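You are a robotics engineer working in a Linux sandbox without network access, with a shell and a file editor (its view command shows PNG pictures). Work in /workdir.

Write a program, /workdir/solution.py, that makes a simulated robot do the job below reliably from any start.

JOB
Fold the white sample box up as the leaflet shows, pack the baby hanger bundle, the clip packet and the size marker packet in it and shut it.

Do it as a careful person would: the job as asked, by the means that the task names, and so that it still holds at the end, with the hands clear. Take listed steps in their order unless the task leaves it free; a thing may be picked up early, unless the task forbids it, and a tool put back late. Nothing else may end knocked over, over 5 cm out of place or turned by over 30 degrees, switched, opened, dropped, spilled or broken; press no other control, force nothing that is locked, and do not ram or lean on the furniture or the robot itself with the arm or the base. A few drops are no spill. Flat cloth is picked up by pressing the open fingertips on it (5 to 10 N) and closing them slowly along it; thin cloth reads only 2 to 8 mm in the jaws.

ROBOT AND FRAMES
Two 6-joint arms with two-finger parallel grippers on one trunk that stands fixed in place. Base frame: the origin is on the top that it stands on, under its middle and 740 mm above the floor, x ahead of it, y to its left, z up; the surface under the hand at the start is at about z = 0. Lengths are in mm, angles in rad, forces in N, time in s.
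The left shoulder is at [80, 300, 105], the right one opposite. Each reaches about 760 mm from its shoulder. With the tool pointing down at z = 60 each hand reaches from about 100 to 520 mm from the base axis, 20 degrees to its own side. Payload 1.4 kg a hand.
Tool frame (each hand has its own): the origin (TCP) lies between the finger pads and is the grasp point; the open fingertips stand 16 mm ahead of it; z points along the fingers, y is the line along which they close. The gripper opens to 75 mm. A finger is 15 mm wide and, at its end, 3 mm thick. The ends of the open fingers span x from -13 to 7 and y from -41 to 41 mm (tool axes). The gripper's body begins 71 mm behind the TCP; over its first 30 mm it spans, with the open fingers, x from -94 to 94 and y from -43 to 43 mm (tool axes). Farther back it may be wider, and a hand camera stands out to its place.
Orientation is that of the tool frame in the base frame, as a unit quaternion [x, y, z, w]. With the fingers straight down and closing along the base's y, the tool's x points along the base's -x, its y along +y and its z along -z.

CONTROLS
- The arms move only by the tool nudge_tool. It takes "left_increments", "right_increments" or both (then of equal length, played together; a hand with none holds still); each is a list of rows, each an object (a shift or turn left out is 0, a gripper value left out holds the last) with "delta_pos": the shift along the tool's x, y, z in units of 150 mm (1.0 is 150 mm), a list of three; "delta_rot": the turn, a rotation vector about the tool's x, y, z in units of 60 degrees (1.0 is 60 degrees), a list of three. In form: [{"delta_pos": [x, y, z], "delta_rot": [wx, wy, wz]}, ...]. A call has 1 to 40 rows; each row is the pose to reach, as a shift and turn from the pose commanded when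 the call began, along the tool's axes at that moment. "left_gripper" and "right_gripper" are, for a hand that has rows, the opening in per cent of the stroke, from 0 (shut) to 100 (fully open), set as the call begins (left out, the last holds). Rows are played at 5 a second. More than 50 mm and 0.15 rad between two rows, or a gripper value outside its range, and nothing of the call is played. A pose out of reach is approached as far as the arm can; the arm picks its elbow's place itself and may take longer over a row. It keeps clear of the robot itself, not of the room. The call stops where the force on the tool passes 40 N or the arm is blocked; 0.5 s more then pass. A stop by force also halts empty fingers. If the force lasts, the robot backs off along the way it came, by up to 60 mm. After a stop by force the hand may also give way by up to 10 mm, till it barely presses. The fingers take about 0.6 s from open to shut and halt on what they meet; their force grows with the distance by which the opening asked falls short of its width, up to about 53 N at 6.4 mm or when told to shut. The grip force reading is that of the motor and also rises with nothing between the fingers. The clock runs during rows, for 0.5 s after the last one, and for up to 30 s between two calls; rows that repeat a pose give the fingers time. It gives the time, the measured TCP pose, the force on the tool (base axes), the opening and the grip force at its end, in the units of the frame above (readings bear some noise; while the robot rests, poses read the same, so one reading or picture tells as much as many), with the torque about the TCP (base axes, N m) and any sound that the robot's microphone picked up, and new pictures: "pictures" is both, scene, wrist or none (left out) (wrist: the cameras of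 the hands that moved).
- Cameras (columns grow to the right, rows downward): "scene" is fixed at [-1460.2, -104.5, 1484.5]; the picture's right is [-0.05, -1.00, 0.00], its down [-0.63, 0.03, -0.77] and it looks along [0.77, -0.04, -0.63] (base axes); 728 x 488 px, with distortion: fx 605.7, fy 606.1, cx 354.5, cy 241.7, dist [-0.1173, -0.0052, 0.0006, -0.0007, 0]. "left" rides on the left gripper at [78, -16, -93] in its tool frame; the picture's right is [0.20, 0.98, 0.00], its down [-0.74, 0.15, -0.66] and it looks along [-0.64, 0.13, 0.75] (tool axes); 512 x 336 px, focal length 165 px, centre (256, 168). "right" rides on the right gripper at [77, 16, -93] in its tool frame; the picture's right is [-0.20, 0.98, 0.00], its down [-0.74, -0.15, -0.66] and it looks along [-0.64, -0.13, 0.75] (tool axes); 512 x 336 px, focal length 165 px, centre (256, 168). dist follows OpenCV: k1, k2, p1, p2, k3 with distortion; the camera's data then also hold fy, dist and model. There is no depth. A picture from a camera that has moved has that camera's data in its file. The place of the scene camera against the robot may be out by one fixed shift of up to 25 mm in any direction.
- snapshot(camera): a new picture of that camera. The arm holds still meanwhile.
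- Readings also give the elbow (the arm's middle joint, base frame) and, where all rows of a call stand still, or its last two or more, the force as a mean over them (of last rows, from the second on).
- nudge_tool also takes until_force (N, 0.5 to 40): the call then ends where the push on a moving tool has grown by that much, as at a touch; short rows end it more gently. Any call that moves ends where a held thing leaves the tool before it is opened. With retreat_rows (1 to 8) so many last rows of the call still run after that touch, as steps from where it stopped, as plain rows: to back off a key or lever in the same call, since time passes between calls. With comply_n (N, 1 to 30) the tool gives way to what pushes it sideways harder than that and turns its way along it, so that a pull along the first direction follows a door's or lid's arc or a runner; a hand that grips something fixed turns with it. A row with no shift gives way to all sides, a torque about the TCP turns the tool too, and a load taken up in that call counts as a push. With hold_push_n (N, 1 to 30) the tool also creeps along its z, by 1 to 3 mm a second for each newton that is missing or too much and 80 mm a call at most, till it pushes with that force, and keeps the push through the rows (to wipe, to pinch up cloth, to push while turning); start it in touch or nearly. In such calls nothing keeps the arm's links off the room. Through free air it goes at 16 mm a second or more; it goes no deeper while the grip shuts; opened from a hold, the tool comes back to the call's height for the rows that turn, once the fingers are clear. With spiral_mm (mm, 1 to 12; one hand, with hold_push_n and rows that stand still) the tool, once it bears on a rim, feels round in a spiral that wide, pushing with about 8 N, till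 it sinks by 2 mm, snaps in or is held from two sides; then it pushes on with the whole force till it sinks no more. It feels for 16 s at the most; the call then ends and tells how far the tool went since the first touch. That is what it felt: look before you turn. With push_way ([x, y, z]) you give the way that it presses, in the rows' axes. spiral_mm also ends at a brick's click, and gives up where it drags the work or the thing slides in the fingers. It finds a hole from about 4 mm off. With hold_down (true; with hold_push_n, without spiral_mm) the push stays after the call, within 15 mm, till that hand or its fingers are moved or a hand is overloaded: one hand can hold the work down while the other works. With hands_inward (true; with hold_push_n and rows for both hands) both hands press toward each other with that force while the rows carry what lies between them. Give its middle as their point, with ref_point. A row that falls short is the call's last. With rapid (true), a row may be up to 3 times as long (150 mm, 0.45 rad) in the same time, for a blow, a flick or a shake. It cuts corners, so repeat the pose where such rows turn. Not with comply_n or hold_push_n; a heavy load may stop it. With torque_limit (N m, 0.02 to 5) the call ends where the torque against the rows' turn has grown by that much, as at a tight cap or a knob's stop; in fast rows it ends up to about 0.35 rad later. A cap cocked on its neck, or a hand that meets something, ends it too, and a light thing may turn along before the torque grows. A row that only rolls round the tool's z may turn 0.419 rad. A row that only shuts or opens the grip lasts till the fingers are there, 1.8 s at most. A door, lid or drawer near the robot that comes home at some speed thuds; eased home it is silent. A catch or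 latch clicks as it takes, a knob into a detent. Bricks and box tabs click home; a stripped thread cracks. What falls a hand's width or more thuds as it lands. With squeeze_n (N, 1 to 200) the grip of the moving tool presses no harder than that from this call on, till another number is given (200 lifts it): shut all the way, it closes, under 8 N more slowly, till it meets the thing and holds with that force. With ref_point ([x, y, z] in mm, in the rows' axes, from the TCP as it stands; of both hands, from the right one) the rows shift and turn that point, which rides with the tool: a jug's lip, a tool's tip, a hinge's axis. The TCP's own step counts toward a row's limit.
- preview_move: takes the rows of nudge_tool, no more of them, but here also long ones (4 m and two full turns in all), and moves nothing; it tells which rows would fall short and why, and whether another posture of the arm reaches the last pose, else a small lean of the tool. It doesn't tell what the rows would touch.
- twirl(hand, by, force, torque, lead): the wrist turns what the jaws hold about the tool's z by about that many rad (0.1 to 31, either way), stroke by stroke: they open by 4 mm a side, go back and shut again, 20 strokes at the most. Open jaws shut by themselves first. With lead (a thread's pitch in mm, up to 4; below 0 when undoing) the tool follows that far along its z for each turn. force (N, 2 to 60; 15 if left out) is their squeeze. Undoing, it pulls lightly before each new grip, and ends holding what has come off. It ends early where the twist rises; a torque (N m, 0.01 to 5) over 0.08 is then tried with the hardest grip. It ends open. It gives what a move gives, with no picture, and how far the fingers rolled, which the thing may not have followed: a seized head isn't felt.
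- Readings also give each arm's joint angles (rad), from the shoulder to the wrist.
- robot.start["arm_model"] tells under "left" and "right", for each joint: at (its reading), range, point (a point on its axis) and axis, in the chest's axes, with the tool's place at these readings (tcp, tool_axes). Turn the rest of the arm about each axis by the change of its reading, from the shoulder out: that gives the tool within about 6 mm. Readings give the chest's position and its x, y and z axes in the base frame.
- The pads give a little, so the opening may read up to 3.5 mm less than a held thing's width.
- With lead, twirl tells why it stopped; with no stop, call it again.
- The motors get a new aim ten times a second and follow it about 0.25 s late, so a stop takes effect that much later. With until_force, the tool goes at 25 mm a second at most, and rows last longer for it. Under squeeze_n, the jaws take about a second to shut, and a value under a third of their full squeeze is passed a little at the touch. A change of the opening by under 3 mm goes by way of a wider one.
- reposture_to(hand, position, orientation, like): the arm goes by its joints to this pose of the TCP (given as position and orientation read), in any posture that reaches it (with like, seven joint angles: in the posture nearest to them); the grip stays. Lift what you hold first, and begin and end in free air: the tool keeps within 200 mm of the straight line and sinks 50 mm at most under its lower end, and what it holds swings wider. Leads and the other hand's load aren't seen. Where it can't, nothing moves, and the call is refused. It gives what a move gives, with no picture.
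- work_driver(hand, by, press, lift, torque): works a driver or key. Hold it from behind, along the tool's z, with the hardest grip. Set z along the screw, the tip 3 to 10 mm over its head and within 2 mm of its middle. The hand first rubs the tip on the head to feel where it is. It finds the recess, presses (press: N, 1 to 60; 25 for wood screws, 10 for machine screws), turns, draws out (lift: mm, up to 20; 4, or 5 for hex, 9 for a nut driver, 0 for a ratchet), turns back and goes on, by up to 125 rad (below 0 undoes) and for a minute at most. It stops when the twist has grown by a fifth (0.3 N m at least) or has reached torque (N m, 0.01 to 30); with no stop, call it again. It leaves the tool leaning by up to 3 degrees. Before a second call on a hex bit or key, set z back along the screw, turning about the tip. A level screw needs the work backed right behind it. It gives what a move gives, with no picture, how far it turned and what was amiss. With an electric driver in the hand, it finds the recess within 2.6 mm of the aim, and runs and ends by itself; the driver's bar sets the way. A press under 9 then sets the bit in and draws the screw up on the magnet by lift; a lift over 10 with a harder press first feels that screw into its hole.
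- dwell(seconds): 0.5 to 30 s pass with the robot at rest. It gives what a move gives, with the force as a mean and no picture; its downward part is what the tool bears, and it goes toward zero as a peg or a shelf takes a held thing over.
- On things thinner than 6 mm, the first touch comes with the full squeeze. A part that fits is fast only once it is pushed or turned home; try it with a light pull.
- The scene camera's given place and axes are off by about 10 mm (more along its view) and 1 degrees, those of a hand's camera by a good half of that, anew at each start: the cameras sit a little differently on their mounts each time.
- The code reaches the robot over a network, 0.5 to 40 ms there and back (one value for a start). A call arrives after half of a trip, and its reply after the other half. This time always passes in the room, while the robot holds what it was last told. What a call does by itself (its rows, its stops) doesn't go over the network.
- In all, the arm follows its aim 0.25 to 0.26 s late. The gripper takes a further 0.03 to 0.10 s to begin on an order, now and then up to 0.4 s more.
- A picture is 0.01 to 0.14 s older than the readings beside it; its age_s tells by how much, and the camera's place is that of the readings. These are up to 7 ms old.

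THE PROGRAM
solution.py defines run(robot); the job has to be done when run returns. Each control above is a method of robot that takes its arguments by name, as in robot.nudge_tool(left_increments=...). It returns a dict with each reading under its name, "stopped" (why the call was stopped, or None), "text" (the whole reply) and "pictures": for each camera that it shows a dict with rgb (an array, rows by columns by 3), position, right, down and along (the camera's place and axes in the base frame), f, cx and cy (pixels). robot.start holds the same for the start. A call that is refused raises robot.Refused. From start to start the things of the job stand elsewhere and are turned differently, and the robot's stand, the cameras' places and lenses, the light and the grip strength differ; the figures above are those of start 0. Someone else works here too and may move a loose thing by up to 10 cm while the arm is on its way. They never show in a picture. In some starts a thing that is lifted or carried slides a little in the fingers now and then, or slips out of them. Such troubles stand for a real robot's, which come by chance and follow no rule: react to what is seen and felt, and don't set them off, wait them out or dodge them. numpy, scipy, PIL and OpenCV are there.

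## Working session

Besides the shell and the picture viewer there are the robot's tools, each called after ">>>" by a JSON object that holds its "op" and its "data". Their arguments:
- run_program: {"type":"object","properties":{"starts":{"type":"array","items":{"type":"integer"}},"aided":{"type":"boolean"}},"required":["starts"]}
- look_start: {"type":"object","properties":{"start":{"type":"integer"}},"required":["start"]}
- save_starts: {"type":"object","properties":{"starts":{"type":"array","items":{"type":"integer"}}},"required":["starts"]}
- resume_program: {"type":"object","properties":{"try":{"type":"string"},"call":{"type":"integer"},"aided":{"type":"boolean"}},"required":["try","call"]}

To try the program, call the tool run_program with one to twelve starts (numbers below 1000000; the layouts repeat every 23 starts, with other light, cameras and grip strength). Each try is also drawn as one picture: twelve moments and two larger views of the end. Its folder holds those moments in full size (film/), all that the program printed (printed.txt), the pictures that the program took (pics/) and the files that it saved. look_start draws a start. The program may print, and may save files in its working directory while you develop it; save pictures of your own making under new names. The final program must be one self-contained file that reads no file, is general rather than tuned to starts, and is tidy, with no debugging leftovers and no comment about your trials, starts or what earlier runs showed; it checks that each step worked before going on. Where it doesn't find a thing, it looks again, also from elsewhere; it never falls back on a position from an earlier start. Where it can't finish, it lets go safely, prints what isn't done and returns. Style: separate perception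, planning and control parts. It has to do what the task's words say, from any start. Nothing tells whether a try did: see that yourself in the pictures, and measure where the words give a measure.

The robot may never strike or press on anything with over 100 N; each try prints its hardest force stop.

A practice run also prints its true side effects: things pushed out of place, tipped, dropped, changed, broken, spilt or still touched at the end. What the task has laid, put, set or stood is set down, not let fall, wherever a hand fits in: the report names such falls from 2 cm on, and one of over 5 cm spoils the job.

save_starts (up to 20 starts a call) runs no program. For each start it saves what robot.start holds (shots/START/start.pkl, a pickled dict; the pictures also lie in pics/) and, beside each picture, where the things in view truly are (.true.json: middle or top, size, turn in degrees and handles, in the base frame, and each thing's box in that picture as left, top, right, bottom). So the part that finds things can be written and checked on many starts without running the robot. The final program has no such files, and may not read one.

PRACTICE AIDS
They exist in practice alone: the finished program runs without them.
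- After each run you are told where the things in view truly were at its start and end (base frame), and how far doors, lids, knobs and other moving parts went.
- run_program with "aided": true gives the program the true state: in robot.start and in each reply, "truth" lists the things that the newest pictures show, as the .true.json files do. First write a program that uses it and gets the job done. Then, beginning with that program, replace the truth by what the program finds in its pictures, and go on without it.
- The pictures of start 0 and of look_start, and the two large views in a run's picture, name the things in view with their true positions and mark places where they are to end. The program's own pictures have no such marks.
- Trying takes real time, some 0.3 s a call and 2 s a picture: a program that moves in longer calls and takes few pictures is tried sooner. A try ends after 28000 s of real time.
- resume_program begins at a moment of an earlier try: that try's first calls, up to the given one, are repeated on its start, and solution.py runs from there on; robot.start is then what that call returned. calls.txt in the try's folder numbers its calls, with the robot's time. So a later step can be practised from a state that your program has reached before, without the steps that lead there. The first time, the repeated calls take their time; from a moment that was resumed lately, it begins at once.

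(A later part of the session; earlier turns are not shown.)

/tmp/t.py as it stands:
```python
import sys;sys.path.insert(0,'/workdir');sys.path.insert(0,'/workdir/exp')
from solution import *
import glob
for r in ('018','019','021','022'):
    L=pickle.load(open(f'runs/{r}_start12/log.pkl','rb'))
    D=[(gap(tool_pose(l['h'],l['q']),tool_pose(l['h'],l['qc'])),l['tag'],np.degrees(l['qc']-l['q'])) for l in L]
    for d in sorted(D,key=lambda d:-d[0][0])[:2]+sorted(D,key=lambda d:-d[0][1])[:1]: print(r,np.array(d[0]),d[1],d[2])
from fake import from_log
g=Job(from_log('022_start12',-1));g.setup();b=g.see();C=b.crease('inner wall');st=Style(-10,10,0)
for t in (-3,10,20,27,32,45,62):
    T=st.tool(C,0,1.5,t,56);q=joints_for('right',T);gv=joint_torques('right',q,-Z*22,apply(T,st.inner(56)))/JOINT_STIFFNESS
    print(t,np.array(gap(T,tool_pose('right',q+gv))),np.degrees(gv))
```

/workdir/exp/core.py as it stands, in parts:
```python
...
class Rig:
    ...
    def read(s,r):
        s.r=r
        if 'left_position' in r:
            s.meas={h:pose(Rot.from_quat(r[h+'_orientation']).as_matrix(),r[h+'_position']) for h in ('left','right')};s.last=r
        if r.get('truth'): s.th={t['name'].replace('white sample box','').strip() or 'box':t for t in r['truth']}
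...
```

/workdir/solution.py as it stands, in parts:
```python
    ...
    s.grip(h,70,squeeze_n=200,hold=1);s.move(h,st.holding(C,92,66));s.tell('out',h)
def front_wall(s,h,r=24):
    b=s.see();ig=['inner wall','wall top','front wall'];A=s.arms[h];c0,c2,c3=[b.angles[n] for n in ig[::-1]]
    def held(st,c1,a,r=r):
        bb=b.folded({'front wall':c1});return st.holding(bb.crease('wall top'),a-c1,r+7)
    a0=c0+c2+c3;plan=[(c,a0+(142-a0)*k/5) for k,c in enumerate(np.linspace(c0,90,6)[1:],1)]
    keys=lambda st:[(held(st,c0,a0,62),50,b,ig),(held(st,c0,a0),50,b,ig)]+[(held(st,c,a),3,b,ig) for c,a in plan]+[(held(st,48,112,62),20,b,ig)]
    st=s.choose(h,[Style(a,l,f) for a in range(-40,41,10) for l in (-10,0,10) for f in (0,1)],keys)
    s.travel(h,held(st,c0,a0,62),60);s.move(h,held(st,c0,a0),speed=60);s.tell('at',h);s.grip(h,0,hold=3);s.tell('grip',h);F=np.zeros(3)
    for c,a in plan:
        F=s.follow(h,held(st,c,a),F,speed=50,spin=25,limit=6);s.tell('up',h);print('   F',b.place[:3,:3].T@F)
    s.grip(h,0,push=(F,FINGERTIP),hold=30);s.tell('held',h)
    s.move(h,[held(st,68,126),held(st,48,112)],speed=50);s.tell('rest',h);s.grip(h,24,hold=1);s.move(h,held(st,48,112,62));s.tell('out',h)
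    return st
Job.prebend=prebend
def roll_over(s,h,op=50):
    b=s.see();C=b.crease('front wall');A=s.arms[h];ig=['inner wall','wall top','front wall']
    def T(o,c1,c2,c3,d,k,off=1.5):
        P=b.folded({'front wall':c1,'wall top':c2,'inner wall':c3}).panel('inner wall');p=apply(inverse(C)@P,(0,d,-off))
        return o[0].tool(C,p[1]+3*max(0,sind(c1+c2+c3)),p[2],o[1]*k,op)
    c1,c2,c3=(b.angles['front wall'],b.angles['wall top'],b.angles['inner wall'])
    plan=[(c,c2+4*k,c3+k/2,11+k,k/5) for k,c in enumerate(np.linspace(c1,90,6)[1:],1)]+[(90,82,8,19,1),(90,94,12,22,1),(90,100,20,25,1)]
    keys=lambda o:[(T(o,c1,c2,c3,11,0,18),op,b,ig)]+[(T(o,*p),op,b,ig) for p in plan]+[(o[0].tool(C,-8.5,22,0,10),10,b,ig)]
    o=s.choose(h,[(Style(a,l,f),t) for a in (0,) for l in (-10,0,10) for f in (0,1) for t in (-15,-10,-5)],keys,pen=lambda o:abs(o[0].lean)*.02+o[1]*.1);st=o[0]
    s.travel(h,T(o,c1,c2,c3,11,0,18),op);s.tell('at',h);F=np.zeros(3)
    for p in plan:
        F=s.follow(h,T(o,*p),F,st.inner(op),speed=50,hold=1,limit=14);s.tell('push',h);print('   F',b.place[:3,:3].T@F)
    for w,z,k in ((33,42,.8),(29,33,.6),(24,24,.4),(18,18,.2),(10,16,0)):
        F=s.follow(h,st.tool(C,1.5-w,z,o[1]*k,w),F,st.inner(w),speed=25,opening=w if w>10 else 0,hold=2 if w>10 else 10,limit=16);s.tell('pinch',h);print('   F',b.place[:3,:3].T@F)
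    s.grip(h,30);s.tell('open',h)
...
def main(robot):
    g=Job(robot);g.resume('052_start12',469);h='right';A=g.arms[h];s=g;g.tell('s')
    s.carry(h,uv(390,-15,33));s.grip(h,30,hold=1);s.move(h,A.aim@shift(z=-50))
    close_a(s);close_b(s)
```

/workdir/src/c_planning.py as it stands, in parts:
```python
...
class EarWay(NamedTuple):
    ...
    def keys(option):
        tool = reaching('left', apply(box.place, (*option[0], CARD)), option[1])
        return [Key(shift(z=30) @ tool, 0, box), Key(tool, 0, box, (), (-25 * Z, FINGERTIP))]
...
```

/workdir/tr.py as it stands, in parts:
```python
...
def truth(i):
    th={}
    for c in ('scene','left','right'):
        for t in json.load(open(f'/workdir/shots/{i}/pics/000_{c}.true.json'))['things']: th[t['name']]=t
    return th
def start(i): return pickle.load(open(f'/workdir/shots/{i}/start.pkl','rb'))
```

```bash
cd /workdir && for f in 11 19 20 21 22 23 24 25; do echo "#### x$f"; cat exp/x$f.py; done; cat exp/fake.py pt.py tr.py mont.py x.sh mk.sh
```

```text
#### x11
def refold(g,h,name,over,r=30):
    b=g.see();C=b.crease(name);ig=[name];now=b.angles[name]
    keys=lambda st:[(st.holding(C,now,80),30,b,ig),(st.holding(C,now,r),30,b,ig),(st.holding(C,over,r,4),3,b.folded({name:over}),list(PANELS))]
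    st=g.choose(h,[Style(a,l,f) for a in (-30,0,30) for l in (-30,-15,0,15,30) for f in (0,1)],keys)
    g.travel(h,st.holding(C,now,80),30,squeeze_n=200);g.move(h,st.holding(C,now,r),speed=60)
    g.grip(h,0,hold=3);C=g.see().crease(name)
    g.move(h,[st.holding(C,t,r,4*(t-now)/(over-now)) for t in np.linspace(now,over,6)[1:]],spin=35,hold=1,push=(-Z*3,FINGERTIP));g.tell('over');g.wait(8);g.tell('held')
    g.move(h,[st.holding(C,t,r) for t in np.linspace(over,86,4)[1:]],spin=35)
def main(robot):
    g=Job(robot);g.setup(prev='030_start12');h='right';A=g.arms[h];g.resync(h);b=g.see();g.tell('s')
    refold(g,h,'right side',147);g.carry(h,uv(495,-85,47));g.let_go(h)
    g.prebend(h);g.see()
    g.pin('left',[(50,240),(80,200),(0,240),(80,280)],25)
    for n in ('right front ear','left front ear'):
        for k in range(3):
            now=g.see().angles[n]
            if now<80: g.fold_ear(h,n,now,hold=20)
    g.tell('ears');g.front_wall(h);g.tell('fw');g.roll_over(h);g.snap('right');g.tell('end')
#### x19
PALM=np.array([-90.,0,-71])
def main(robot):
    g=Job(robot);g.resume('036_start12',265,15);h='right';A=g.arms[h];s=g;g.tell('s')
    b=s.see();C=b.crease('front wall');x=A.tool[:3,0]@C[:3,0];flip=int(x>0);sg=-1 if flip else 1;print('flip',flip)
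    def T(along,lean,w,z): return Style(-sg*along,sg*lean,flip).tool(C,1.5-w,z,0,w)
    s.grip(h,24,hold=1);s.move(h,T(10,5,24,25),speed=60);s.tell('down')
    s.move(h,T(45,24,24,32),speed=60);s.tell('lean')
    s.move(h,T(45,24,12,30),opening=12,speed=60,hold=3);s.tell('close')
    for z in (20,10):
        s.move(h,T(45,24,12,z),speed=30,hold=1);s.tell(f'z{z}')
    s.snap('scene')
    for F in (10,18,26,32):
        s.move(h,T(45,24,12,16),push=(-Z*F,PALM),hold=3);s.tell(f'F{F}')
    s.snap('right')
    s.move(h,T(45,24,12,25),hold=1);s.tell('off');s.grip(h,30,hold=3);s.tell('open')
#### x20
PALM=np.array([-90.,0,-71])
def main(robot):
    g=Job(robot);g.resume('044_start12',291);h='right';A=g.arms[h];s=g;g.tell('s');g.maxstops=3
    b=s.see();C=b.crease('front wall');flip=1;sg=-1
    def T(along,lean,w,z): return Style(-sg*along,sg*lean,flip).tool(C,1.5-w,z,0,w)
    def tot(): a=s.see().angles;print('     ',[round(a[n],1) for n in ('front wall','wall top','inner wall')])
    s.move(h,T(35,24,10,25),opening=0,squeeze_n=10,hold=12);s.tell('shut');tot()
    s.move(h,T(35,24,10,18),hold=1);s.tell('on')
    for F in (18,26,32): s.grip(h,0,push=(-Z*F,PALM),hold=4);s.tell(f'F{F}');tot()
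    s.wait(4);s.tell('creep');tot()
    s.grip(h,10.2,push=(-Z*32,PALM),hold=6);s.tell('10.2');tot()
    s.move(h,shift(z=9)@A.aim,hold=1);s.tell('off');s.grip(h,40,hold=3,squeeze_n=200);s.tell('open');tot()
#### x21
def main(robot):
    g=Job(robot);g.resume('046_start12',301);h='right';A=g.arms[h];s=g;g.tell('s')
    s.move(h,shift(z=60)@A.aim);s.move('left',shift(z=60)@s.arms['left'].aim);s.travel('left',shift(260,250,130)@turn(Z,-20)@DOWN)
    s.shove(h,uv(600,-35,30))
    for n in ('right back ear','left back ear'):
        for k in range(2):
            now=g.see().angles[n]
            if now<80: g.fold_ear(h,n,now,hold=20)
    s.fold_tuck(h)
    s.shove(h,uv(700,-85,50))
    for n in ('right lid wing','left lid wing'): s.fold_wing(h,n)
    s.snap('right');s.tell('end')
#### x22
def main(robot):
    g=Job(robot);g.resume('048_start12',359);h='right';A=g.arms[h];s=g;g.tell('s')
    for n in ('right lid wing','left lid wing'): s.fold_wing(h,n)
    s.shove(h,uv(600,-45,30))
    s.raise_flap(h,'tuck',45,(60,40),(-60,-30,0,30,60))
    s.snap('right');s.tell('end')
#### x23
def main(robot):
    g=Job(robot);g.resume('048_start12',359);h='right';A=g.arms[h];s=g;g.tell('s');g.maxstops=5
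    name='right lid wing';st=Style(0,0,0);inset=5
    b=s.see();C=b.crease(name);L=PANELS[name].length;op=L+14;t0=-5;w=L+5
    T=lambda t,w,z=1.5:st.tool(C,-inset,z,t,w)
    s.travel(h,shift(z=15)@T(t0,op),op,squeeze_n=200);s.tell('above');s.move(h,T(t0,op),speed=50);s.tell('down')
    for P in (5,10,15,20,24): s.grip(h,op,push=(-Z*P,st.inner(op)),hold=0);s.tell(f'P{P}');print(np.degrees(A.read-A.goal),np.degrees(A.give))
    push=(-Z*24,st.inner(w))
    s.move(h,[T(t0,w)],opening=0,squeeze_n=12,push=push,hold=4);s.tell('pinch');print(s.reply['text'][:300])
    for t in (-3,-1,1,3,8,15,25,35,45,60): s.move(h,T(t,A.opening+2),spin=25,push=push);s.tell(f't{t}')
#### x24
def main(robot):
    g=Job(robot);g.resume('051_start12',433);h='right';A=g.arms[h];s=g;g.tell('s')
    s.raise_flap(h,'tuck',45,(60,40),(-60,-30,0,30,60))
    b=s.see();top=88
    def extra(n,st,ig):
        bb=b.moved(uv(570,-40,30))
        return [(wall_tool(x,n,st),3,x,ig) for x in (tilted(bb,top/2),tilted(bb,top))]
    n,st=s.shove(h,uv(570,-40,30),extra,walls=('front wall',),release=False)
    b=s.see();G=inverse(b.place)@A.aim
    for a in (15,30,45,60,75,top):
        s.move(h,tilted(b,a).place@G,speed=70,push=(-Z*4,FINGERTIP));s.tell(f'tilt{a}')
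    s.wait(6);s.tell('held');s.snap('scene')
    s.move(h,[tilted(b,a).place@G for a in (75,60,45,30,15,0)],speed=70);s.tell('down')
    s.carry(h,uv(500,-35,30));s.snap('scene');s.tell('end')
#### x25
def main(robot):
    g=Job(robot);g.resume('052_start12',469);h='right';A=g.arms[h];s=g;g.tell('s')
    s.carry(h,uv(390,-15,33));s.grip(h,30,hold=1);s.move(h,A.aim@shift(z=-50))
    close_a(s);close_b(s)
# kinematic stand-in robot for dry runs (no physics)
import sys,copy;sys.path.insert(0,'/workdir')
import solution as S,numpy as np
from tr import *
from scipy.spatial.transform import Rotation as R
class Fake:
    class Refused(Exception): pass
    def __init__(s,i):
        s.start=dict(start(i));s.start['truth']=list(truth(i).values());s.r={k:v for k,v in s.start.items() if k!='pictures'};s.r['stopped']=None;s.r['text']='';s.t=0
    def snapshot(s,camera): return dict(s.r,pictures=s.start['pictures'])
    def dwell(s,seconds): return s.r
    def nudge_tool(s,**a):
        for h in S.HANDS:
            if h+'_increments' in a:
                T0=S.pose(R.from_quat(s.r[h+'_orientation']).as_matrix(),s.r[h+'_position']);L=T0;s.t+=len(a[h+'_increments'])*.2+.5
                for w in a[h+'_increments']:
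                    T=T0@S.pose(R.from_rotvec(np.array(w['delta_rot'])*np.pi/3).as_matrix(),np.array(w['delta_pos'])*150);d,an=S.gap(L,T);assert d<50 and an<8.59,(d,an);L=T
                s.r[h+'_position']=T[:3,3];s.r[h+'_orientation']=R.from_matrix(T[:3,:3]).as_quat()
                if h+'_gripper' in a: s.r[h+'_grip_width']=a[h+'_gripper']*.75
        return dict(s.r)
def from_log(run,k):
    L=pickle.load(open(f'/workdir/runs/{run}/log.pkl','rb'));f=Fake(int(run.split('start')[1]));l=L[k]
    th=[dict(t,name=t['name']) for t in l['th'].values()];f.start['truth']=f.r['truth']=th
    for h in S.HANDS:
        a=l['arms'][h];T=S.tool_pose(h,a['read'])
        for d in (f.r,f.start): d[h+'_position']=T[:3,3];d[h+'_orientation']=R.from_matrix(T[:3,:3]).as_quat();d[h+'_grip_width']=a['opening']
    return f
if __name__=='__main__':
    import os,time;f=Fake(int(sys.argv[1])) if sys.argv[1].isdigit() else from_log(sys.argv[1],int(sys.argv[2]));os.chdir('/workdir/v');S.Dbg.tell=lambda *a,**k:0;t=time.time();S.run(f);print('sim',f.t,'cpu',time.time()-t)
# test helpers
import sys,pickle,time;sys.path.insert(0,'/workdir')
exec(compile(''.join(open(f'/workdir/src/{n}.py').read() for n in ('a_geometry','b_perception','c_planning')),'SRC','exec'))
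from mont import mont
from tr import truth,start
np.set_printoptions(suppress=True,precision=1,linewidth=200)
def draw(e):
    im=(e.view.rgb[...,::-1]*np.where(e.view.free>0,1,.6)[...,None]).astype(np.uint8).copy()
    for p,f,o in zip(e.pixels,e.found,e.outline): cv2.circle(im,tuple(p.round().astype(int).tolist()),1,((0,255,0) if o else (255,255,0)) if f else (0,0,255),-1)
    return im
def P(t): return flat_pose(*t['centre'][:2],t['yaw'])
def UV(T): p=apply(turn(Z,43),T[:3,3]);return '(%.0f %.0f %.0f)'%(p[0],p[1],yaw_of(T))
def world_of(i):
    t=truth(i);s=start(i);w=World();w.box=Box(P(t['white sample box']));w.leaflet=P(t['leaflet']) if 'leaflet' in t else work_place(480,280,-43)
    w.items={n:P(t[n]) for n in ITEMS if n in t}
    for h in HANDS: w.bodies[h]=standing_spheres(h,np.array(s[h+'_joint angles']),75)
    return w
import json,pickle,numpy as np
def truth(i):
    th={}
    for c in ('scene','left','right'):
        for t in json.load(open(f'/workdir/shots/{i}/pics/000_{c}.true.json'))['things']: th[t['name']]=t
    return th
def start(i): return pickle.load(open(f'/workdir/shots/{i}/start.pkl','rb'))
import sys,cv2,numpy as np
def mont(files,out,cols=3,w=None,labels=None):
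    ims=[cv2.imread(f) if isinstance(f,str) else f for f in files]
    if w: ims=[cv2.resize(i,(w,int(i.shape[0]*w/i.shape[1])),interpolation=cv2.INTER_AREA if w<i.shape[1] else cv2.INTER_CUBIC) for i in ims]
    H=max(i.shape[0] for i in ims);W=max(i.shape[1] for i in ims)
    rows=(len(ims)+cols-1)//cols
    o=np.zeros((rows*H,cols*W,3),np.uint8)
    for k,i in enumerate(ims):
        r,c=divmod(k,cols);o[r*H:r*H+i.shape[0],c*W:c*W+i.shape[1]]=i
        l=labels[k] if labels else (files[k].split('/')[-1] if isinstance(files[k],str) else str(k))
        cv2.putText(o,l,(c*W+4,r*H+14),0,0.5,(0,255,255),1)
    cv2.imwrite(out,o)
if __name__=='__main__':
    mont(sys.argv[4:],sys.argv[1],int(sys.argv[2]),int(sys.argv[3]) or None)
#!/bin/sh
cat src/a_geometry.py src/c_planning.py src/d_control.py exp/dbg.py exp/lib.py exp/fast.py exp/$1.py > solution.py
#!/bin/bash
cat "$@" > /workdir/solution.py; python3 -m py_compile /workdir/solution.py
```

```bash
cd /workdir && for r in 033 035 036; do echo "### $r"; python3 - <<EOF
import re
s=open('runs/${r}_start12/solution.py').read()
i=s.rfind('def front_wall(');j=s.rfind('def roll_over(');k=s.rfind('def main(')
if '$r'=='035': print(s[i:s.find('Job.',i)])
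if '$r'=='036': print(s[j:s.find('Job.',j)])
print(s[k:])
EOF
done; cat runs/036_start12/printed.txt | cut -c1-170 | tail -45; cat runs/046_start12/printed.txt | cut -c1-170 | tail -30
```

```text
### 033
def main(robot):
    g=Job(robot);g.setup(prev='032_start12');h='right';A=g.arms[h];g.resync(h);g.snap('right');b=g.see();g.tell('s');g.tell('left','left')
    g.break_front(h,TOP);g.tell('left','left');g.roll_over(h);g.snap('right');g.tell('end')
TOP=48

### 035
def front_wall(s,h,r=24):
    b=s.see();ig=['inner wall','wall top','front wall'];A=s.arms[h];c0,c2,c3=[b.angles[n] for n in ig[::-1]]
    def held(st,c1,a,r=r):
        bb=b.folded({'front wall':c1});return st.holding(bb.crease('inner wall'),a-c1-c2,r)
    a0=c0+c2+c3;plan=[(c,a0+(142-a0)*k/5) for k,c in enumerate(np.linspace(c0,90,6)[1:],1)]
    keys=lambda st:[(held(st,c0,a0,62),50,b,ig),(held(st,c0,a0),50,b,ig)]+[(held(st,c,a),3,b,ig) for c,a in plan]+[(held(st,48,112,62),20,b,ig)]
    st=s.choose(h,[Style(a,l,f) for a in range(-40,41,10) for l in (-10,0,10) for f in (0,1)],keys)
    s.travel(h,held(st,c0,a0,62),60);s.move(h,held(st,c0,a0),speed=60);s.tell('at',h);s.grip(h,0,hold=3);s.tell('grip',h);F=np.zeros(3)
    for c,a in plan:
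        F=s.follow(h,held(st,c,a),F,speed=50,spin=25,limit=6);s.tell('up',h);print('   F',b.place[:3,:3].T@F)
    s.grip(h,0,push=(F,FINGERTIP),hold=30);s.tell('held',h)
    s.move(h,[held(st,68,126),held(st,48,112)],speed=50);s.tell('rest',h);s.grip(h,24,hold=1);s.move(h,held(st,48,112,62));s.tell('out',h)
    return st

def main(robot):
    g=Job(robot);g.setup(prev='033_start12',at=10);h='right';A=g.arms[h];g.resync(h);g.arms['left'].restart();g.snap('right');b=g.see();g.tell('s')
    g.move('left',shift(z=30)@g.arms['left'].aim);g.pin('left',[(50,240),(80,200),(0,240),(80,280)],25)
    g.front_wall(h);g.roll_over(h);g.tell('left','left');g.snap('right');g.tell('end')

### 036
def roll_over(s,h,op=50):
    b=s.see();C=b.crease('front wall');A=s.arms[h];ig=['inner wall','wall top','front wall']
    def T(o,c1,c2,c3,d,k,off=1.5):
        P=b.folded({'front wall':c1,'wall top':c2,'inner wall':c3}).panel('inner wall');p=apply(inverse(C)@P,(0,d,-off))
        return o[0].tool(C,p[1]+3*max(0,sind(c1+c2+c3)),p[2],o[1]*k,op)
    c1,c2,c3=(b.angles['front wall'],b.angles['wall top'],b.angles['inner wall'])
    plan=[(c,c2+k/2,c3+4*k,17+k,k/5) for k,c in enumerate(np.linspace(c1,90,6)[1:],1)]+[(90,12,78,25,1),(90,13,93,28,1),(90,15,105,31,1)]
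    keys=lambda o:[(T(o,c1,c2,c3,17,0,18),op,b,ig)]+[(T(o,*p),op,b,ig) for p in plan]+[(o[0].tool(C,-8.5,22,0,10),10,b,ig)]
    o=s.choose(h,[(Style(a,l,f),t) for a in (0,) for l in (-10,0,10) for f in (0,1) for t in (-15,-10,-5)],keys,pen=lambda o:abs(o[0].lean)*.02+o[1]*.1);st=o[0]
    s.travel(h,T(o,c1,c2,c3,17,0,18),op);s.tell('at',h);F=np.zeros(3)
    for p in plan:
        F=s.follow(h,T(o,*p),F,st.inner(op),speed=50,hold=1,limit=14);s.tell('push',h);print('   F',b.place[:3,:3].T@F)
    for w,z,k in ((31,48,.8),(26,41,.6),(21,35,.4),(16,30,.2),(10,27,0)):
        F=s.follow(h,st.tool(C,1.5-w,z,o[1]*k,w),F,st.inner(w),speed=25,opening=w if w>10 else 0,hold=2,limit=16);s.tell('pinch',h);print('   F',b.place[:3,:3].T@F)
    s.grip(h,30);s.tell('open',h);s.move(h,shift(z=60)@A.aim);s.tell('out',h)

def main(robot):
    g=Job(robot);g.setup(prev='035_start12',at=11);h='right';A=g.arms[h];g.resync(h);g.arms['left'].restart();g.snap('right');b=g.see();g.tell('s')
    g.move('left',shift(z=30)@g.arms['left'].aim);g.pin('left',[(50,240),(80,200),(0,240),(80,280)],25)
    g.roll_over(h);g.tell('left','left');g.snap('right');g.tell('end')

4 s tip[0 -110 105] e[0 0 0]0d F[0 0 0] M[6 3 3] g24 [299 -387 2]46 iw=55 wt=8 fw=48 lfe=84 rfe=86 rbe=-15 ls=86 rs=86 lbe=-24
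  choose left ((50, 240), 15, 0) cost 0.0 margin 25 clear 24 own 161
8 pin tip[54 248 5] e[4 8 2]2d F[-1 1 26] M[11 -17 3] g0  
  choose right ((s0 l10 f1), -5) cost 0.1 margin 10 clear 23 own 160
9 at tip[0 -173 70] e[0 0 -2]0d F[0 7 -2] M[-3 4 -5] g50  
10 push tip[0 -151 67] e[0 -5 -5]1d F[1 -8 2] M[4 2 7] g50  wt=10 iw=61 fw=55
   F [-0.   0.8  2.3]
11 push tip[0 -133 74] e[0 -1 0]1d F[1 -8 2] M[-6 3 4] g50  iw=67 fw=62 lfe=86
   F [-0.1  0.9  2.5]
12 push tip[0 -120 74] e[0 -1 0]0d F[0 -7 2] M[-7 3 5] g50  iw=69 fw=71 lfe=87 rfe=87
   F [-0.   1.1  2.3]
13 push tip[-1 -106 73] e[-1 0 1]1d F[1 -7 2] M[-1 2 5] g50  wt=12 iw=74 fw=77
   F [0.1 1.1 1.9]
14 push tip[-1 -93 67] e[-1 1 0]0d F[2 -7 2] M[5 5 7] g50  wt=13 iw=81 fw=82 lfe=88 rfe=88
   F [0.4 1.  2.1]
15 push tip[0 -89 66] e[0 1 0]1d F[1 -7 2] M[5 3 10] g50  iw=84
   F [0.3 0.8 2. ]
16 push tip[0 -86 60] e[0 1 2]1d F[0 -7 3] M[6 8 6] g50  wt=14 iw=90 fw=83
   F [0.3 0.7 0.9]
17 push tip[0 -84 51] e[0 3 1]1d F[0 -5 5] M[9 6 7] g50  wt=16 iw=99 fw=85
   F [0.3 0.3 0.2]
18 pinch tip[-1 -81 50] e[-1 -3 1]1d F[0 -6 5] M[12 -2 5] g31  iw=106 fw=86
   F [ 0.5  0.7 -0.5]
19 pinch tip[-1 -81 46] e[-1 -1 4]1d F[0 -4 5] M[11 0 6] g26  iw=116 fw=89
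   F [ 0.7  0.7 -2.6]
20 pinch tip[-1 -83 42] e[-1 0 6]1d F[0 -4 7] M[7 -2 5] g21  wt=20 iw=125 fw=90 lfe=90 rfe=90
   F [ 0.9  0.4 -6. ]
21 pinch tip[-1 -84 41] e[-1 1 10]1d F[0 -3 13] M[16 3 3] g17  wt=25 iw=126
   F [  1.1  -0.3 -11.5]
22 pinch tip[-1 -86 40] e[-1 2 11]1d F[-1 -1 19] M[33 -1 5] g12  wt=39 iw=125 rs=87
   F [  1.2  -1.3 -15.9]
23 open tip[-3 -79 23] e[-2 9 -6]2d F[0 1 0] M[0 -6 2] g30  iw=120 wt=30 ls=87
24 out tip[-1 -88 84] e[-1 0 -4]1d F[0 -1 -2] M[-5 -6 -5] g29  iw=74 wt=17 fw=52 lfe=85 rfe=86
24 left tip[54 248 5] e[4 8 2]2d F[-1 0 27] M[14 -14 3] g0  
25 end tip[-1 -88 84] e[-1 0 -4]1d F[0 -1 -2] M[-5 -6 -5] g29  
292 s tip[-34 -83 26] e[2 6 -1]1d F[1 3 -2] M[-2 -12 -11] g39.9/0 [293 -391 2]45 iw=99 fw=88 wt=52 rfe=89 ls=88 rbe=-15 rs=88 lfe=90 lbe=-24
293 shut tip[-35 -87 28] e[0 1 2]0d F[-2 4 1] M[-6 2 3] g9.0/10 [293 -391 3]45 t1 iw=120 fw=90 wt=59
      [90.5, 58.9, 120.3]
294 on tip[-34 -88 25] e[1 1 6]0d F[1 0 6] M[9 -11 4] g8.9/10 [293 -391 2]45 
295 F18 tip[-36 -86 22] e[-1 2 3]1d F[-1 1 24] M[-7 -250 16] g9.0/10  iw=117 wt=62
      [90.3, 62.4, 117.2]
296 F26 tip[-36 -85 19] e[-1 3 -1]1d F[0 0 29] M[-9 -315 26] g8.9/12  iw=111 wt=70
      [90.0, 69.5, 110.6]
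297 F32 tip[-36 -85 18] e[-1 3 -2]1d F[0 0 33] M[-18 -363 32] g9.3/13  iw=103 wt=77
      [90.0, 77.0, 103.3]
  SOUND heard: click, click
298 creep tip[-36 -85 17] e[-1 3 -2]1d F[0 0 35] M[-6 -384 12] g9.3/12  iw=100 wt=80
      [90.0, 80.1, 100.3]
299 10.2 tip[-36 -85 16] e[-1 3 -3]1d F[0 0 34] M[-9 -385 11] g10.3/0  iw=91 wt=89
      [89.6, 89.4, 91.0]
300 off tip[-34 -87 28] e[1 1 -1]1d F[-1 2 -2] M[-8 2 4] g10.3/0  wt=88
301 open tip[-34 -88 28] e[1 0 0]0d F[0 2 -2] M[-4 -1 4] g40.4/0  
      [89.5, 88.3, 91.0]
```

View /workdir/start0/pics/000_scene.png

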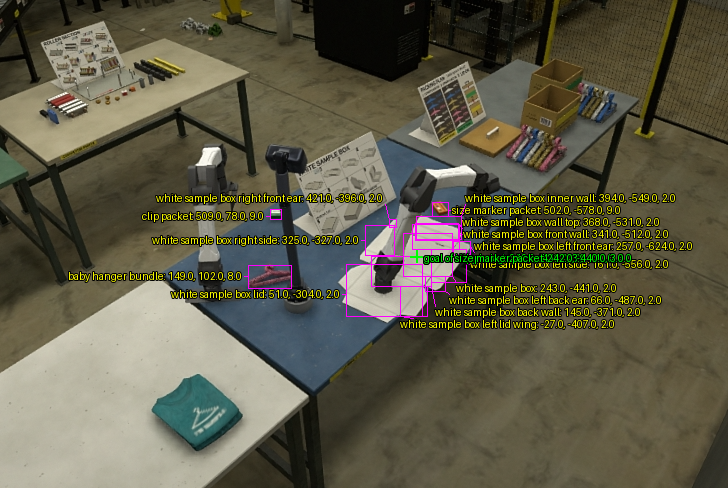

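```bash
cd /workdir && ls runs/055_start12 runs/055_start12/film; head -c 1500 runs/055_start12/calls.txt; cat v/t.py; python3 - <<'EOF'
from tr import *
s=start(0)
print([k for k in s.keys()])
print(s['text'][:1500] if 'text' in s else '')
print({k:(v if k!='rgb' else v.shape) for k,v in s['pictures']['right'].items()})
EOF
```

```text
runs/055_start12:
calls.txt
film
film.png
log.pkl
pics
printed.txt
solution.py

runs/055_start12/film:
00_1039s.png
01_1039s.png
02_1039s.png
03_1039s.png
04_1039s.png
05_1039s.png
06_1075s.png
07_1075s.png
08_1098s.png
09_1098s.png
10_1098s.png
11_1098s.png
1 0.1 s snapshot
2 2.6 s nudge_tool
3 3.8 s nudge_tool
4 4.7 s nudge_tool
5 6.4 s nudge_tool
6 8.3 s nudge_tool
7 10.3 s nudge_tool
8 11.8 s nudge_tool
9 14.8 s nudge_tool
10 15.7 s nudge_tool
11 17.6 s nudge_tool
12 19.8 s nudge_tool
13 21.0 s nudge_tool
14 21.9 s nudge_tool
15 23.9 s nudge_tool
16 24.8 s nudge_tool
17 25.9 s nudge_tool
18 27.4 s nudge_tool
19 36.0 s nudge_tool
20 41.5 s nudge_tool
21 44.1 s nudge_tool
22 46.4 s nudge_tool
23 47.6 s nudge_tool
24 48.7 s nudge_tool
25 52.3 s nudge_tool
26 53.4 s nudge_tool
27 54.6 s nudge_tool
28 56.3 s nudge_tool
29 58.2 s nudge_tool
30 60.2 s nudge_tool
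31 61.7 s nudge_tool
32 64.7 s nudge_tool
33 65.6 s nudge_tool
34 67.3 s nudge_tool
35 69.0 s nudge_tool
36 70.6 s nudge_tool
37 72.2 s nudge_tool
38 73.9 s nudge_tool
39 75.4 s nudge_tool
40 78.2 s nudge_tool
41 79.1 s nudge_tool
42 81.0 s nudge_tool
43 82.2 s nudge_tool
44 83.3 s nudge_tool
45 84.2 s nudge_tool
46 86.2 s nudge_tool
47 87.1 s nudge_tool
48 88.2 s nudge_tool
49 89.7 s nudge_tool
50 98.3 s nudge_tool
51 103.8 s nudge_tool
52 106.5 s nudge_tool
53 107.6 s nudge_tool
54 108.8 s nudge_tool
55 107.9 s snapshot
56 108.0 s snapshot
57 109.0 s nudge_tool
58 110.1 s nudge_tool
59 113.6 s nudge_tool
60 114.9 s nudge_tool
61 116.4 s nudge_tool
62 120.2 s nudge_tool
63 122.8 s nudge_tool
64 124.3 s nudge_tool
65 125.8 s nudge_tool
66 128.6 s nudge_tool
67 131.3 s nudge_tool
68 132.9 s nudge_tool
69 134.4 s nudge_tool
70 137.2 s nudge_tool
71 139.7 s nudge_tool
72 141.2 from pt import *
w=world_of(4);w.items={};w.leaflet=work_place(480,246,-43)
b=Box(np.eye(4));up={n:87 for n in SIDES}
st={'rs':lambda:[stroke_choice(b,'right side'),side_choice(b,'right side')],'ls':lambda:[stroke_choice(b,'left side'),side_choice(b,'left side')],
'iw':lambda:[stroke_choice(b.folded(up),'inner wall')],
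'fe':lambda:[ear_choice(b.folded(up|{'inner wall':65,'wall top':10,n:-20}),n) for n in FRONT_EARS]+[pin_choice(b.folded(up),[(50,240),(80,200),(0,240),(80,280)])],
'fw':lambda:(lambda c:[break_choice(c),front_choice(c.folded({'front wall':20})),roll_choice(c.folded({'front wall':47,'inner wall':55}))])(b.folded(up|{'inner wall':65,'wall top':10}|{n:84 for n in FRONT_EARS}))}
f=b.folded({n:90 for n in SIDES+FRONT+FRONT_EARS})
st['be']=lambda:[ear_choice(f.folded({n:-20}),n) for n in BACK_EARS]+[pin_choice(f,[(50,350),(0,350),(80,280)])]
f2=f.folded({n:84 for n in BACK_EARS})
st['w']=lambda:[g(f2,n) for n in WINGS for g in (stroke_choice,wing_choice)]
f3=f2.folded({n:92 for n in WINGS})
st['t']=lambda:[stroke_choice(f3,'tuck')];st['tip']=lambda:[tip_choice(f3.folded({'tuck':60}))]
for k,g in st.items():
    t=time.time();C=g();R=[]
    for u in range(440,741,40):
        for v in (-115,-80,-45,-10):
            for y in (17,32,47,62):
                p=work_place(u,v,y)
                cs=[]
                for c in C:
                    cs.append(c.best(w,p,True)[0])
                    if sum(cs)>9:break
                R.append((sum(cs)+max(0,25-box_room(w,c.keys[0].box,p))/5,u,v,y,np.array(cs)))
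    R.sort(key=lambda r:r[0]);print(k,'%.0fs'%(time.time()-t),*['%.1f(%d %d %d)'%r[:4] for r in R[:9]],R[0][4],flush=True)
['stopped', 'text', 'clock', 'left_position', 'left_orientation', 'left_ft_force', 'left_moment', 'left_grip_width', 'left_grip_force', 'left_joint angles', 'left_elbow', 'right_position', 'right_orientation', 'right_ft_force', 'right_moment', 'right_grip_width', 'right_grip_force', 'right_joint angles', 'right_elbow', 'chest position', 'chest axes', 'pictures', 'arm_model']
clock: 0.0
left_position: [398.4, 293.6, 113.3]
left_orientation: [-0.004, 1.0, -0.006, -0.004]
left_ft_force: [-1.5, 0.0, -0.6]
left_moment: [-0.02, 0.01, 0.01]
left_grip_width: 74.9
left_grip_force: 0.0
left_joint angles: [0.01, 0.44, 0.0, 1.335, 1.375, 1.559, 0.019]
left_elbow: [192.7, 296.4, 341.7]
right_position: [187.3, -630.6, 117.0]
right_orientation: [0.01, 1.0, -0.003, -0.003]
right_ft_force: [-1.3, 0.5, -0.6]
right_moment: [-0.03, 0.0, -0.02]
right_grip_width: 75.2
right_grip_force: 0.1
right_joint angles: [-1.091, 0.391, 0.0, 1.389, 1.36, 1.578, -1.07]
right_elbow: [115.9, -406.3, 351.3]
chest position: [0.0, -0.1, 105.0]
chest axes: [[1.0, 0.0, 0.0], [0.0, 1.0, 0.0], [0.0, 0.0, 1.0]]
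{'position': array([ 110. , -612.1,  210. ]), 'right': array([ 0.2235,  0.9747, -0.0061]), 'down': array([ 0.7381, -0.1652,  0.6541]), 'along': array([ 0.6365, -0.1508, -0.7564]), 'f': 164.8, 'cx': 256.0, 'cy': 168.0, 'age_s': 0.047, 'rgb': (336, 512, 3)}
```

```bash
cd /workdir && ls runs/055_start12/pics runs/012_start12/pics | head -12; grep -h SHORT runs/*/printed.txt | head -5; cat t3.py | head -40; python3 - <<'EOF'
import pickle
L=pickle.load(open('/workdir/runs/012_start12/log.pkl','rb'))
print(type(L),len(L)); l=L[1]; print(type(l), l.keys() if isinstance(l,dict) else [type(x) for x in l])
from tr import *
import numpy as np
c,s=np.cos(np.radians(43)),np.sin(np.radians(43))
for i in range(23):
    t=truth(i)
    print(i,*['%s(%4.0f %4.0f %4.0f)'%(n[:4],c*t[n]['centre'][0]-s*t[n]['centre'][1],s*t[n]['centre'][0]+c*t[n]['centre'][1],t[n].get('yaw',0)) if n in t else n[:4]+'(  --          )' for n in ('white sample box','leaflet','baby hanger bundle','clip packet','size marker packet')])
EOF
grep -v '^ *F ' runs/054_start12/printed.txt | cut -c1-150 | tail -22
```

```text
runs/012_start12/pics:
000_left.json
000_left.png
000_right.json
000_right.png
000_scene.json
000_scene.png
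001_right.json
001_right.png
002_right.json
002_right.png
004_right.json
  SHORT row 3 (row 3: joint 6 at its end (1 is at the shoulder); short by 1.0 mm and 0.122 rad)
  SHORT row 3 (row 3: joint 6 at its end (1 is at the shoulder); short by 6.0 mm and 0.035 rad)
  SHORT row 15 (row 15: joint 4 at its end (1 is at the shoulder); short by 3.0 mm and 0.035 rad)
  SHORT row 1 (row 1: the arm would meet the robot's body; short by 7.0 mm and 0.035 rad)
  SHORT row 1 (row 1: the arm would meet the robot's body; short by 21.0 mm and 0.07 rad)
exec(open('/workdir/pt.py').read())
from tr import *
R={}
for i in range(40):
    t=truth(i);s=start(i)
    for c in ('scene','left','right'):
        im=s['pictures'][c]['rgb'].astype(float)+1;r,g,b=im.transpose(2,0,1)
        def add(k,m):
            if m.sum()>25: R.setdefault((k,c=='scene'),[]).append([np.median(x[m]) for x in (r,g/r,b/r,b/g)]+[i])
        J={x['name']:x for x in json.load(open(f'shots/{i}/pics/000_{c}.true.json'))['things']}
        def inbox(n):
            m=np.zeros(r.shape,bool)
            if 'box' in J.get(n,{}): x0,y0,x1,y1=J[n]['box'];m[max(y0,0):y1,max(x0,0):x1]=1
            return m
        add('table',(b>1.15*r)&(b>g)&(b>30)&ndimage.binary_dilation(inbox('white sample box')|inbox('baby hanger bundle')|inbox('clip packet')|inbox('size marker packet'),iterations=25))
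        m=inbox('white sample box');add('card',m&(r>.7*np.percentile(r[m],90) if m.any() else m)&(b<1.25*r))
        add('pink',inbox('baby hanger bundle')&(r>1.3*g));add('orange',inbox('size marker packet')&(r>1.3*g)&(r>1.5*b));add('green',inbox('clip packet')&(g>1.2*r)&(g>b))
np.set_printoptions(precision=2)
for k,v in sorted(R.items()): v=np.array(v);print(k,len(v),'R,G/R,B/R,B/G min',v.min(0)[:4],'med',np.median(v,0)[:4],'max',v.max(0)[:4])
print(np.array([np.r_[start(i)['right_position'],start(i)['left_position']] for i in range(23)]).round())
<class 'list'> 27
<class 'dict'> dict_keys(['tag', 'pics', 'truth', 'meas', 'last', 'cmd'])
0 whit( 478 -157   54) leaf(  --          ) baby(  39  176  105) clip( 319  404  -92) size( 761  -80 -163)
1 whit( 448  -91   43) leaf( 461  271  -37) baby(  -9  196 -178) clip(  35  464  121) size( 848  -56  -58)
2 whit( 486  -68   74) leaf( 539  281  -52) baby( 125  204   11) clip( 118  403 -122) size( 795   44  -92)
3 whit( 550  -23   46) leaf( 489  286  -46) baby( 153  273   16) clip( 178  427  -69) size( 838 -103  106)
4 whit( 513 -108   65) leaf( 408  250  -45) baby(  52  333  139) clip( 259  449   27) size( 704  130  -46)
5 whit( 559 -133   41) leaf(  --          ) baby(  66  337 -120) clip( 256  406 -154) size( 795   56 -106)
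6 whit( 422  -85 -144) leaf( 421  254  -44) baby( 109  150   66) clip( 115  338  -73) size( 759  145    5)
7 whit( 523  -98   57) leaf(  --          ) baby(  38  176  -14) clip( 209  437  -97) size( 824 -100   42)
8 whit( 473  -87   28) leaf( 553  249  -44) baby(  16  317  -35) clip( 250  404 -157) size( 892    4   91)
9 whit( 401    9   37) leaf( 391  329  -45) baby( -26  196 -147) clip( 110  424 -100) size( 667  194 -112)
10 whit( 476 -140   31) leaf(  --          ) baby(  69  283  177) clip( 414  412  -81) size( 850 -166   96)
11 whit( 481  -60   40) leaf( 500  325  -48) baby(  63  224   -9) clip( 102  446   74) size( 864  -37  117)
12 whit( 449  -12   53) leaf( 512  290  -34) baby(  84  218   49) clip(  13  441  -21) size( 767  -35 -139)
13 whit( 481  -83   64) leaf( 458  267  -30) baby(  62  170   67) clip(  26  356  -54) size( 769   72   32)
14 whit( 525 -120   25) leaf(  --          ) baby(  54  261  -60) clip( 113  104 -155) size( 815  -31  110)
15 whit( 431  -96   30) leaf( 518  313  -46) baby(  59  218  -97) clip( 185  441 -116) size( 744 -135  115)
16 whit( 482 -114   55) leaf(  --          ) baby( 111  247   54) clip( 211  450  -64) size( 847 -106   32)
17 whit( 468 -128   56) leaf(  --          ) baby( 176  179   47) clip( 201  357 -124) size( 771   20   41)
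18 whit( 446   -6   74) leaf( 495  327  -41) baby(  83  217  174) clip( 127  444  -93) size( 696  155  149)
19 whit( 528  -62   54) leaf( 410  314  -43) baby( -40  175 -141) clip(  94  449  -84) size( 830  -69  -87)
20 whit( 468  -82   41) leaf( 549  296  -29) baby(  12  191 -159) clip( 215  318 -149) size( 912   13  -82)
21 whit( 433  -24   43) leaf( 445  300  -47) baby( -25  188   38) clip(  24  416   57) size( 711  -19  155)
22 whit( 495  -63   65) leaf( 471  247  -42) baby(  87  315  139) clip( -93  388  -28) size( 764 -160  173)
484 lid112 tip[32 11 233] e[-2 0 8]1d F[1 8 -2] M[1 1 6] g0.0/38  l=23
485 lid118 tip[34 -8 220] e[-1 -1 4]1d F[2 8 -2] M[2 2 4] g0.0/38  l=32
487 away tip[-40 -104 68] e[-2 -1 -6]0d F[-1 3 -2] M[-2 -1 3] g30.3/0 [287 -288 2]37 wt=83 rbe=90
488 lid127 tip[31 -24 203] e[0 1 5]1d F[3 12 -2] M[1 4 4] g0.0/38 [286 -281 2]33 t=48 l=41
489 lid135 tip[30 -55 171] e[-1 2 -9]1d F[0 9 -2] M[4 1 7] g0.0/38 [282 -262 2]26 t=46 l=55
490 a tip[-27 -136 67] e[-2 -2 -6]1d F[-2 3 -2] M[-8 -3 0] g30.3/0  
  best right (-35, -10, 30, -10, 12) 0.2 m [13 16 20 11 18] c [37 19 19 47 13]
491 above tip[-26 -102 165] e[1 -3 -3]2d F[-1 0 -2] M[0 -5 8] g0.3/39  
492 on tip[-30 -100 135] e[-3 0 -4]1d F[3 -3 4] M[6 4 1] g0.3/38  t=61 l=57
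493 off tip[28 -37 190] e[-3 -5 -11]1d F[-1 -8 2] M[1 3 1] g0.0/39  t=59
  best left (-35, 20, 0, -90) 0.0 m [35 35] c [28 24]
495 stop tip[-37 96 35] e[-2 2 -2]1d F[0 5 2] M[-8 8 7] g0.0/39  
496 a148 tip[-27 -102 135] e[0 -3 -4]1d F[-1 3 -3] M[-7 -1 -9] g0.3/39  t=62
497 a158 tip[-28 -114 99] e[-1 -3 -7]0d F[0 1 2] M[4 7 -3] g0.3/38 [282 -261 2]26 t=64 l=65
498 a158 t72 tip[-25 -106 95] e[3 -5 1]2d F[1 0 3] M[1 14 -4] g0.3/39 [282 -260 2]26 t=75
499 a158 t86 tip[-26 -95 88] e[2 -1 0]1d F[0 -1 2] M[-10 5 -5] g0.3/39  bw=88 t=89
500 a158 t100 tip[-27 -68 86] e[-1 9 2]2d F[-1 1 2] M[-6 3 -6] g0.3/39 [285 -268 2]25 bw=70 lbe=88 rbe=88 l=47 t=64
501 a158 t112 tip[-24 -66 84] e[1 4 1]1d F[1 -5 2] M[13 9 7] g0.3/39 [285 -269 2]25 bw=68 l=49 t=69
502 a158 t112 tip[-22 -69 83] e[3 1 -1]1d F[1 -3 2] M[13 -2 11] g0.3/38  t=70
503 a164 t108 tip[-20 -77 69] e[5 -2 2]2d F[0 -1 4] M[28 -1 2] g0.3/38 [286 -269 2]25 l=53 t=82
504 a170 t104 tip[-24 -75 51] e[2 3 2]1d F[0 -1 5] M[24 14 4] g0.3/38  l=54 t=99
505 b tip[-24 -75 51] e[2 3 2]1d F[0 -1 5] M[24 14 4] g0.3/38  
```

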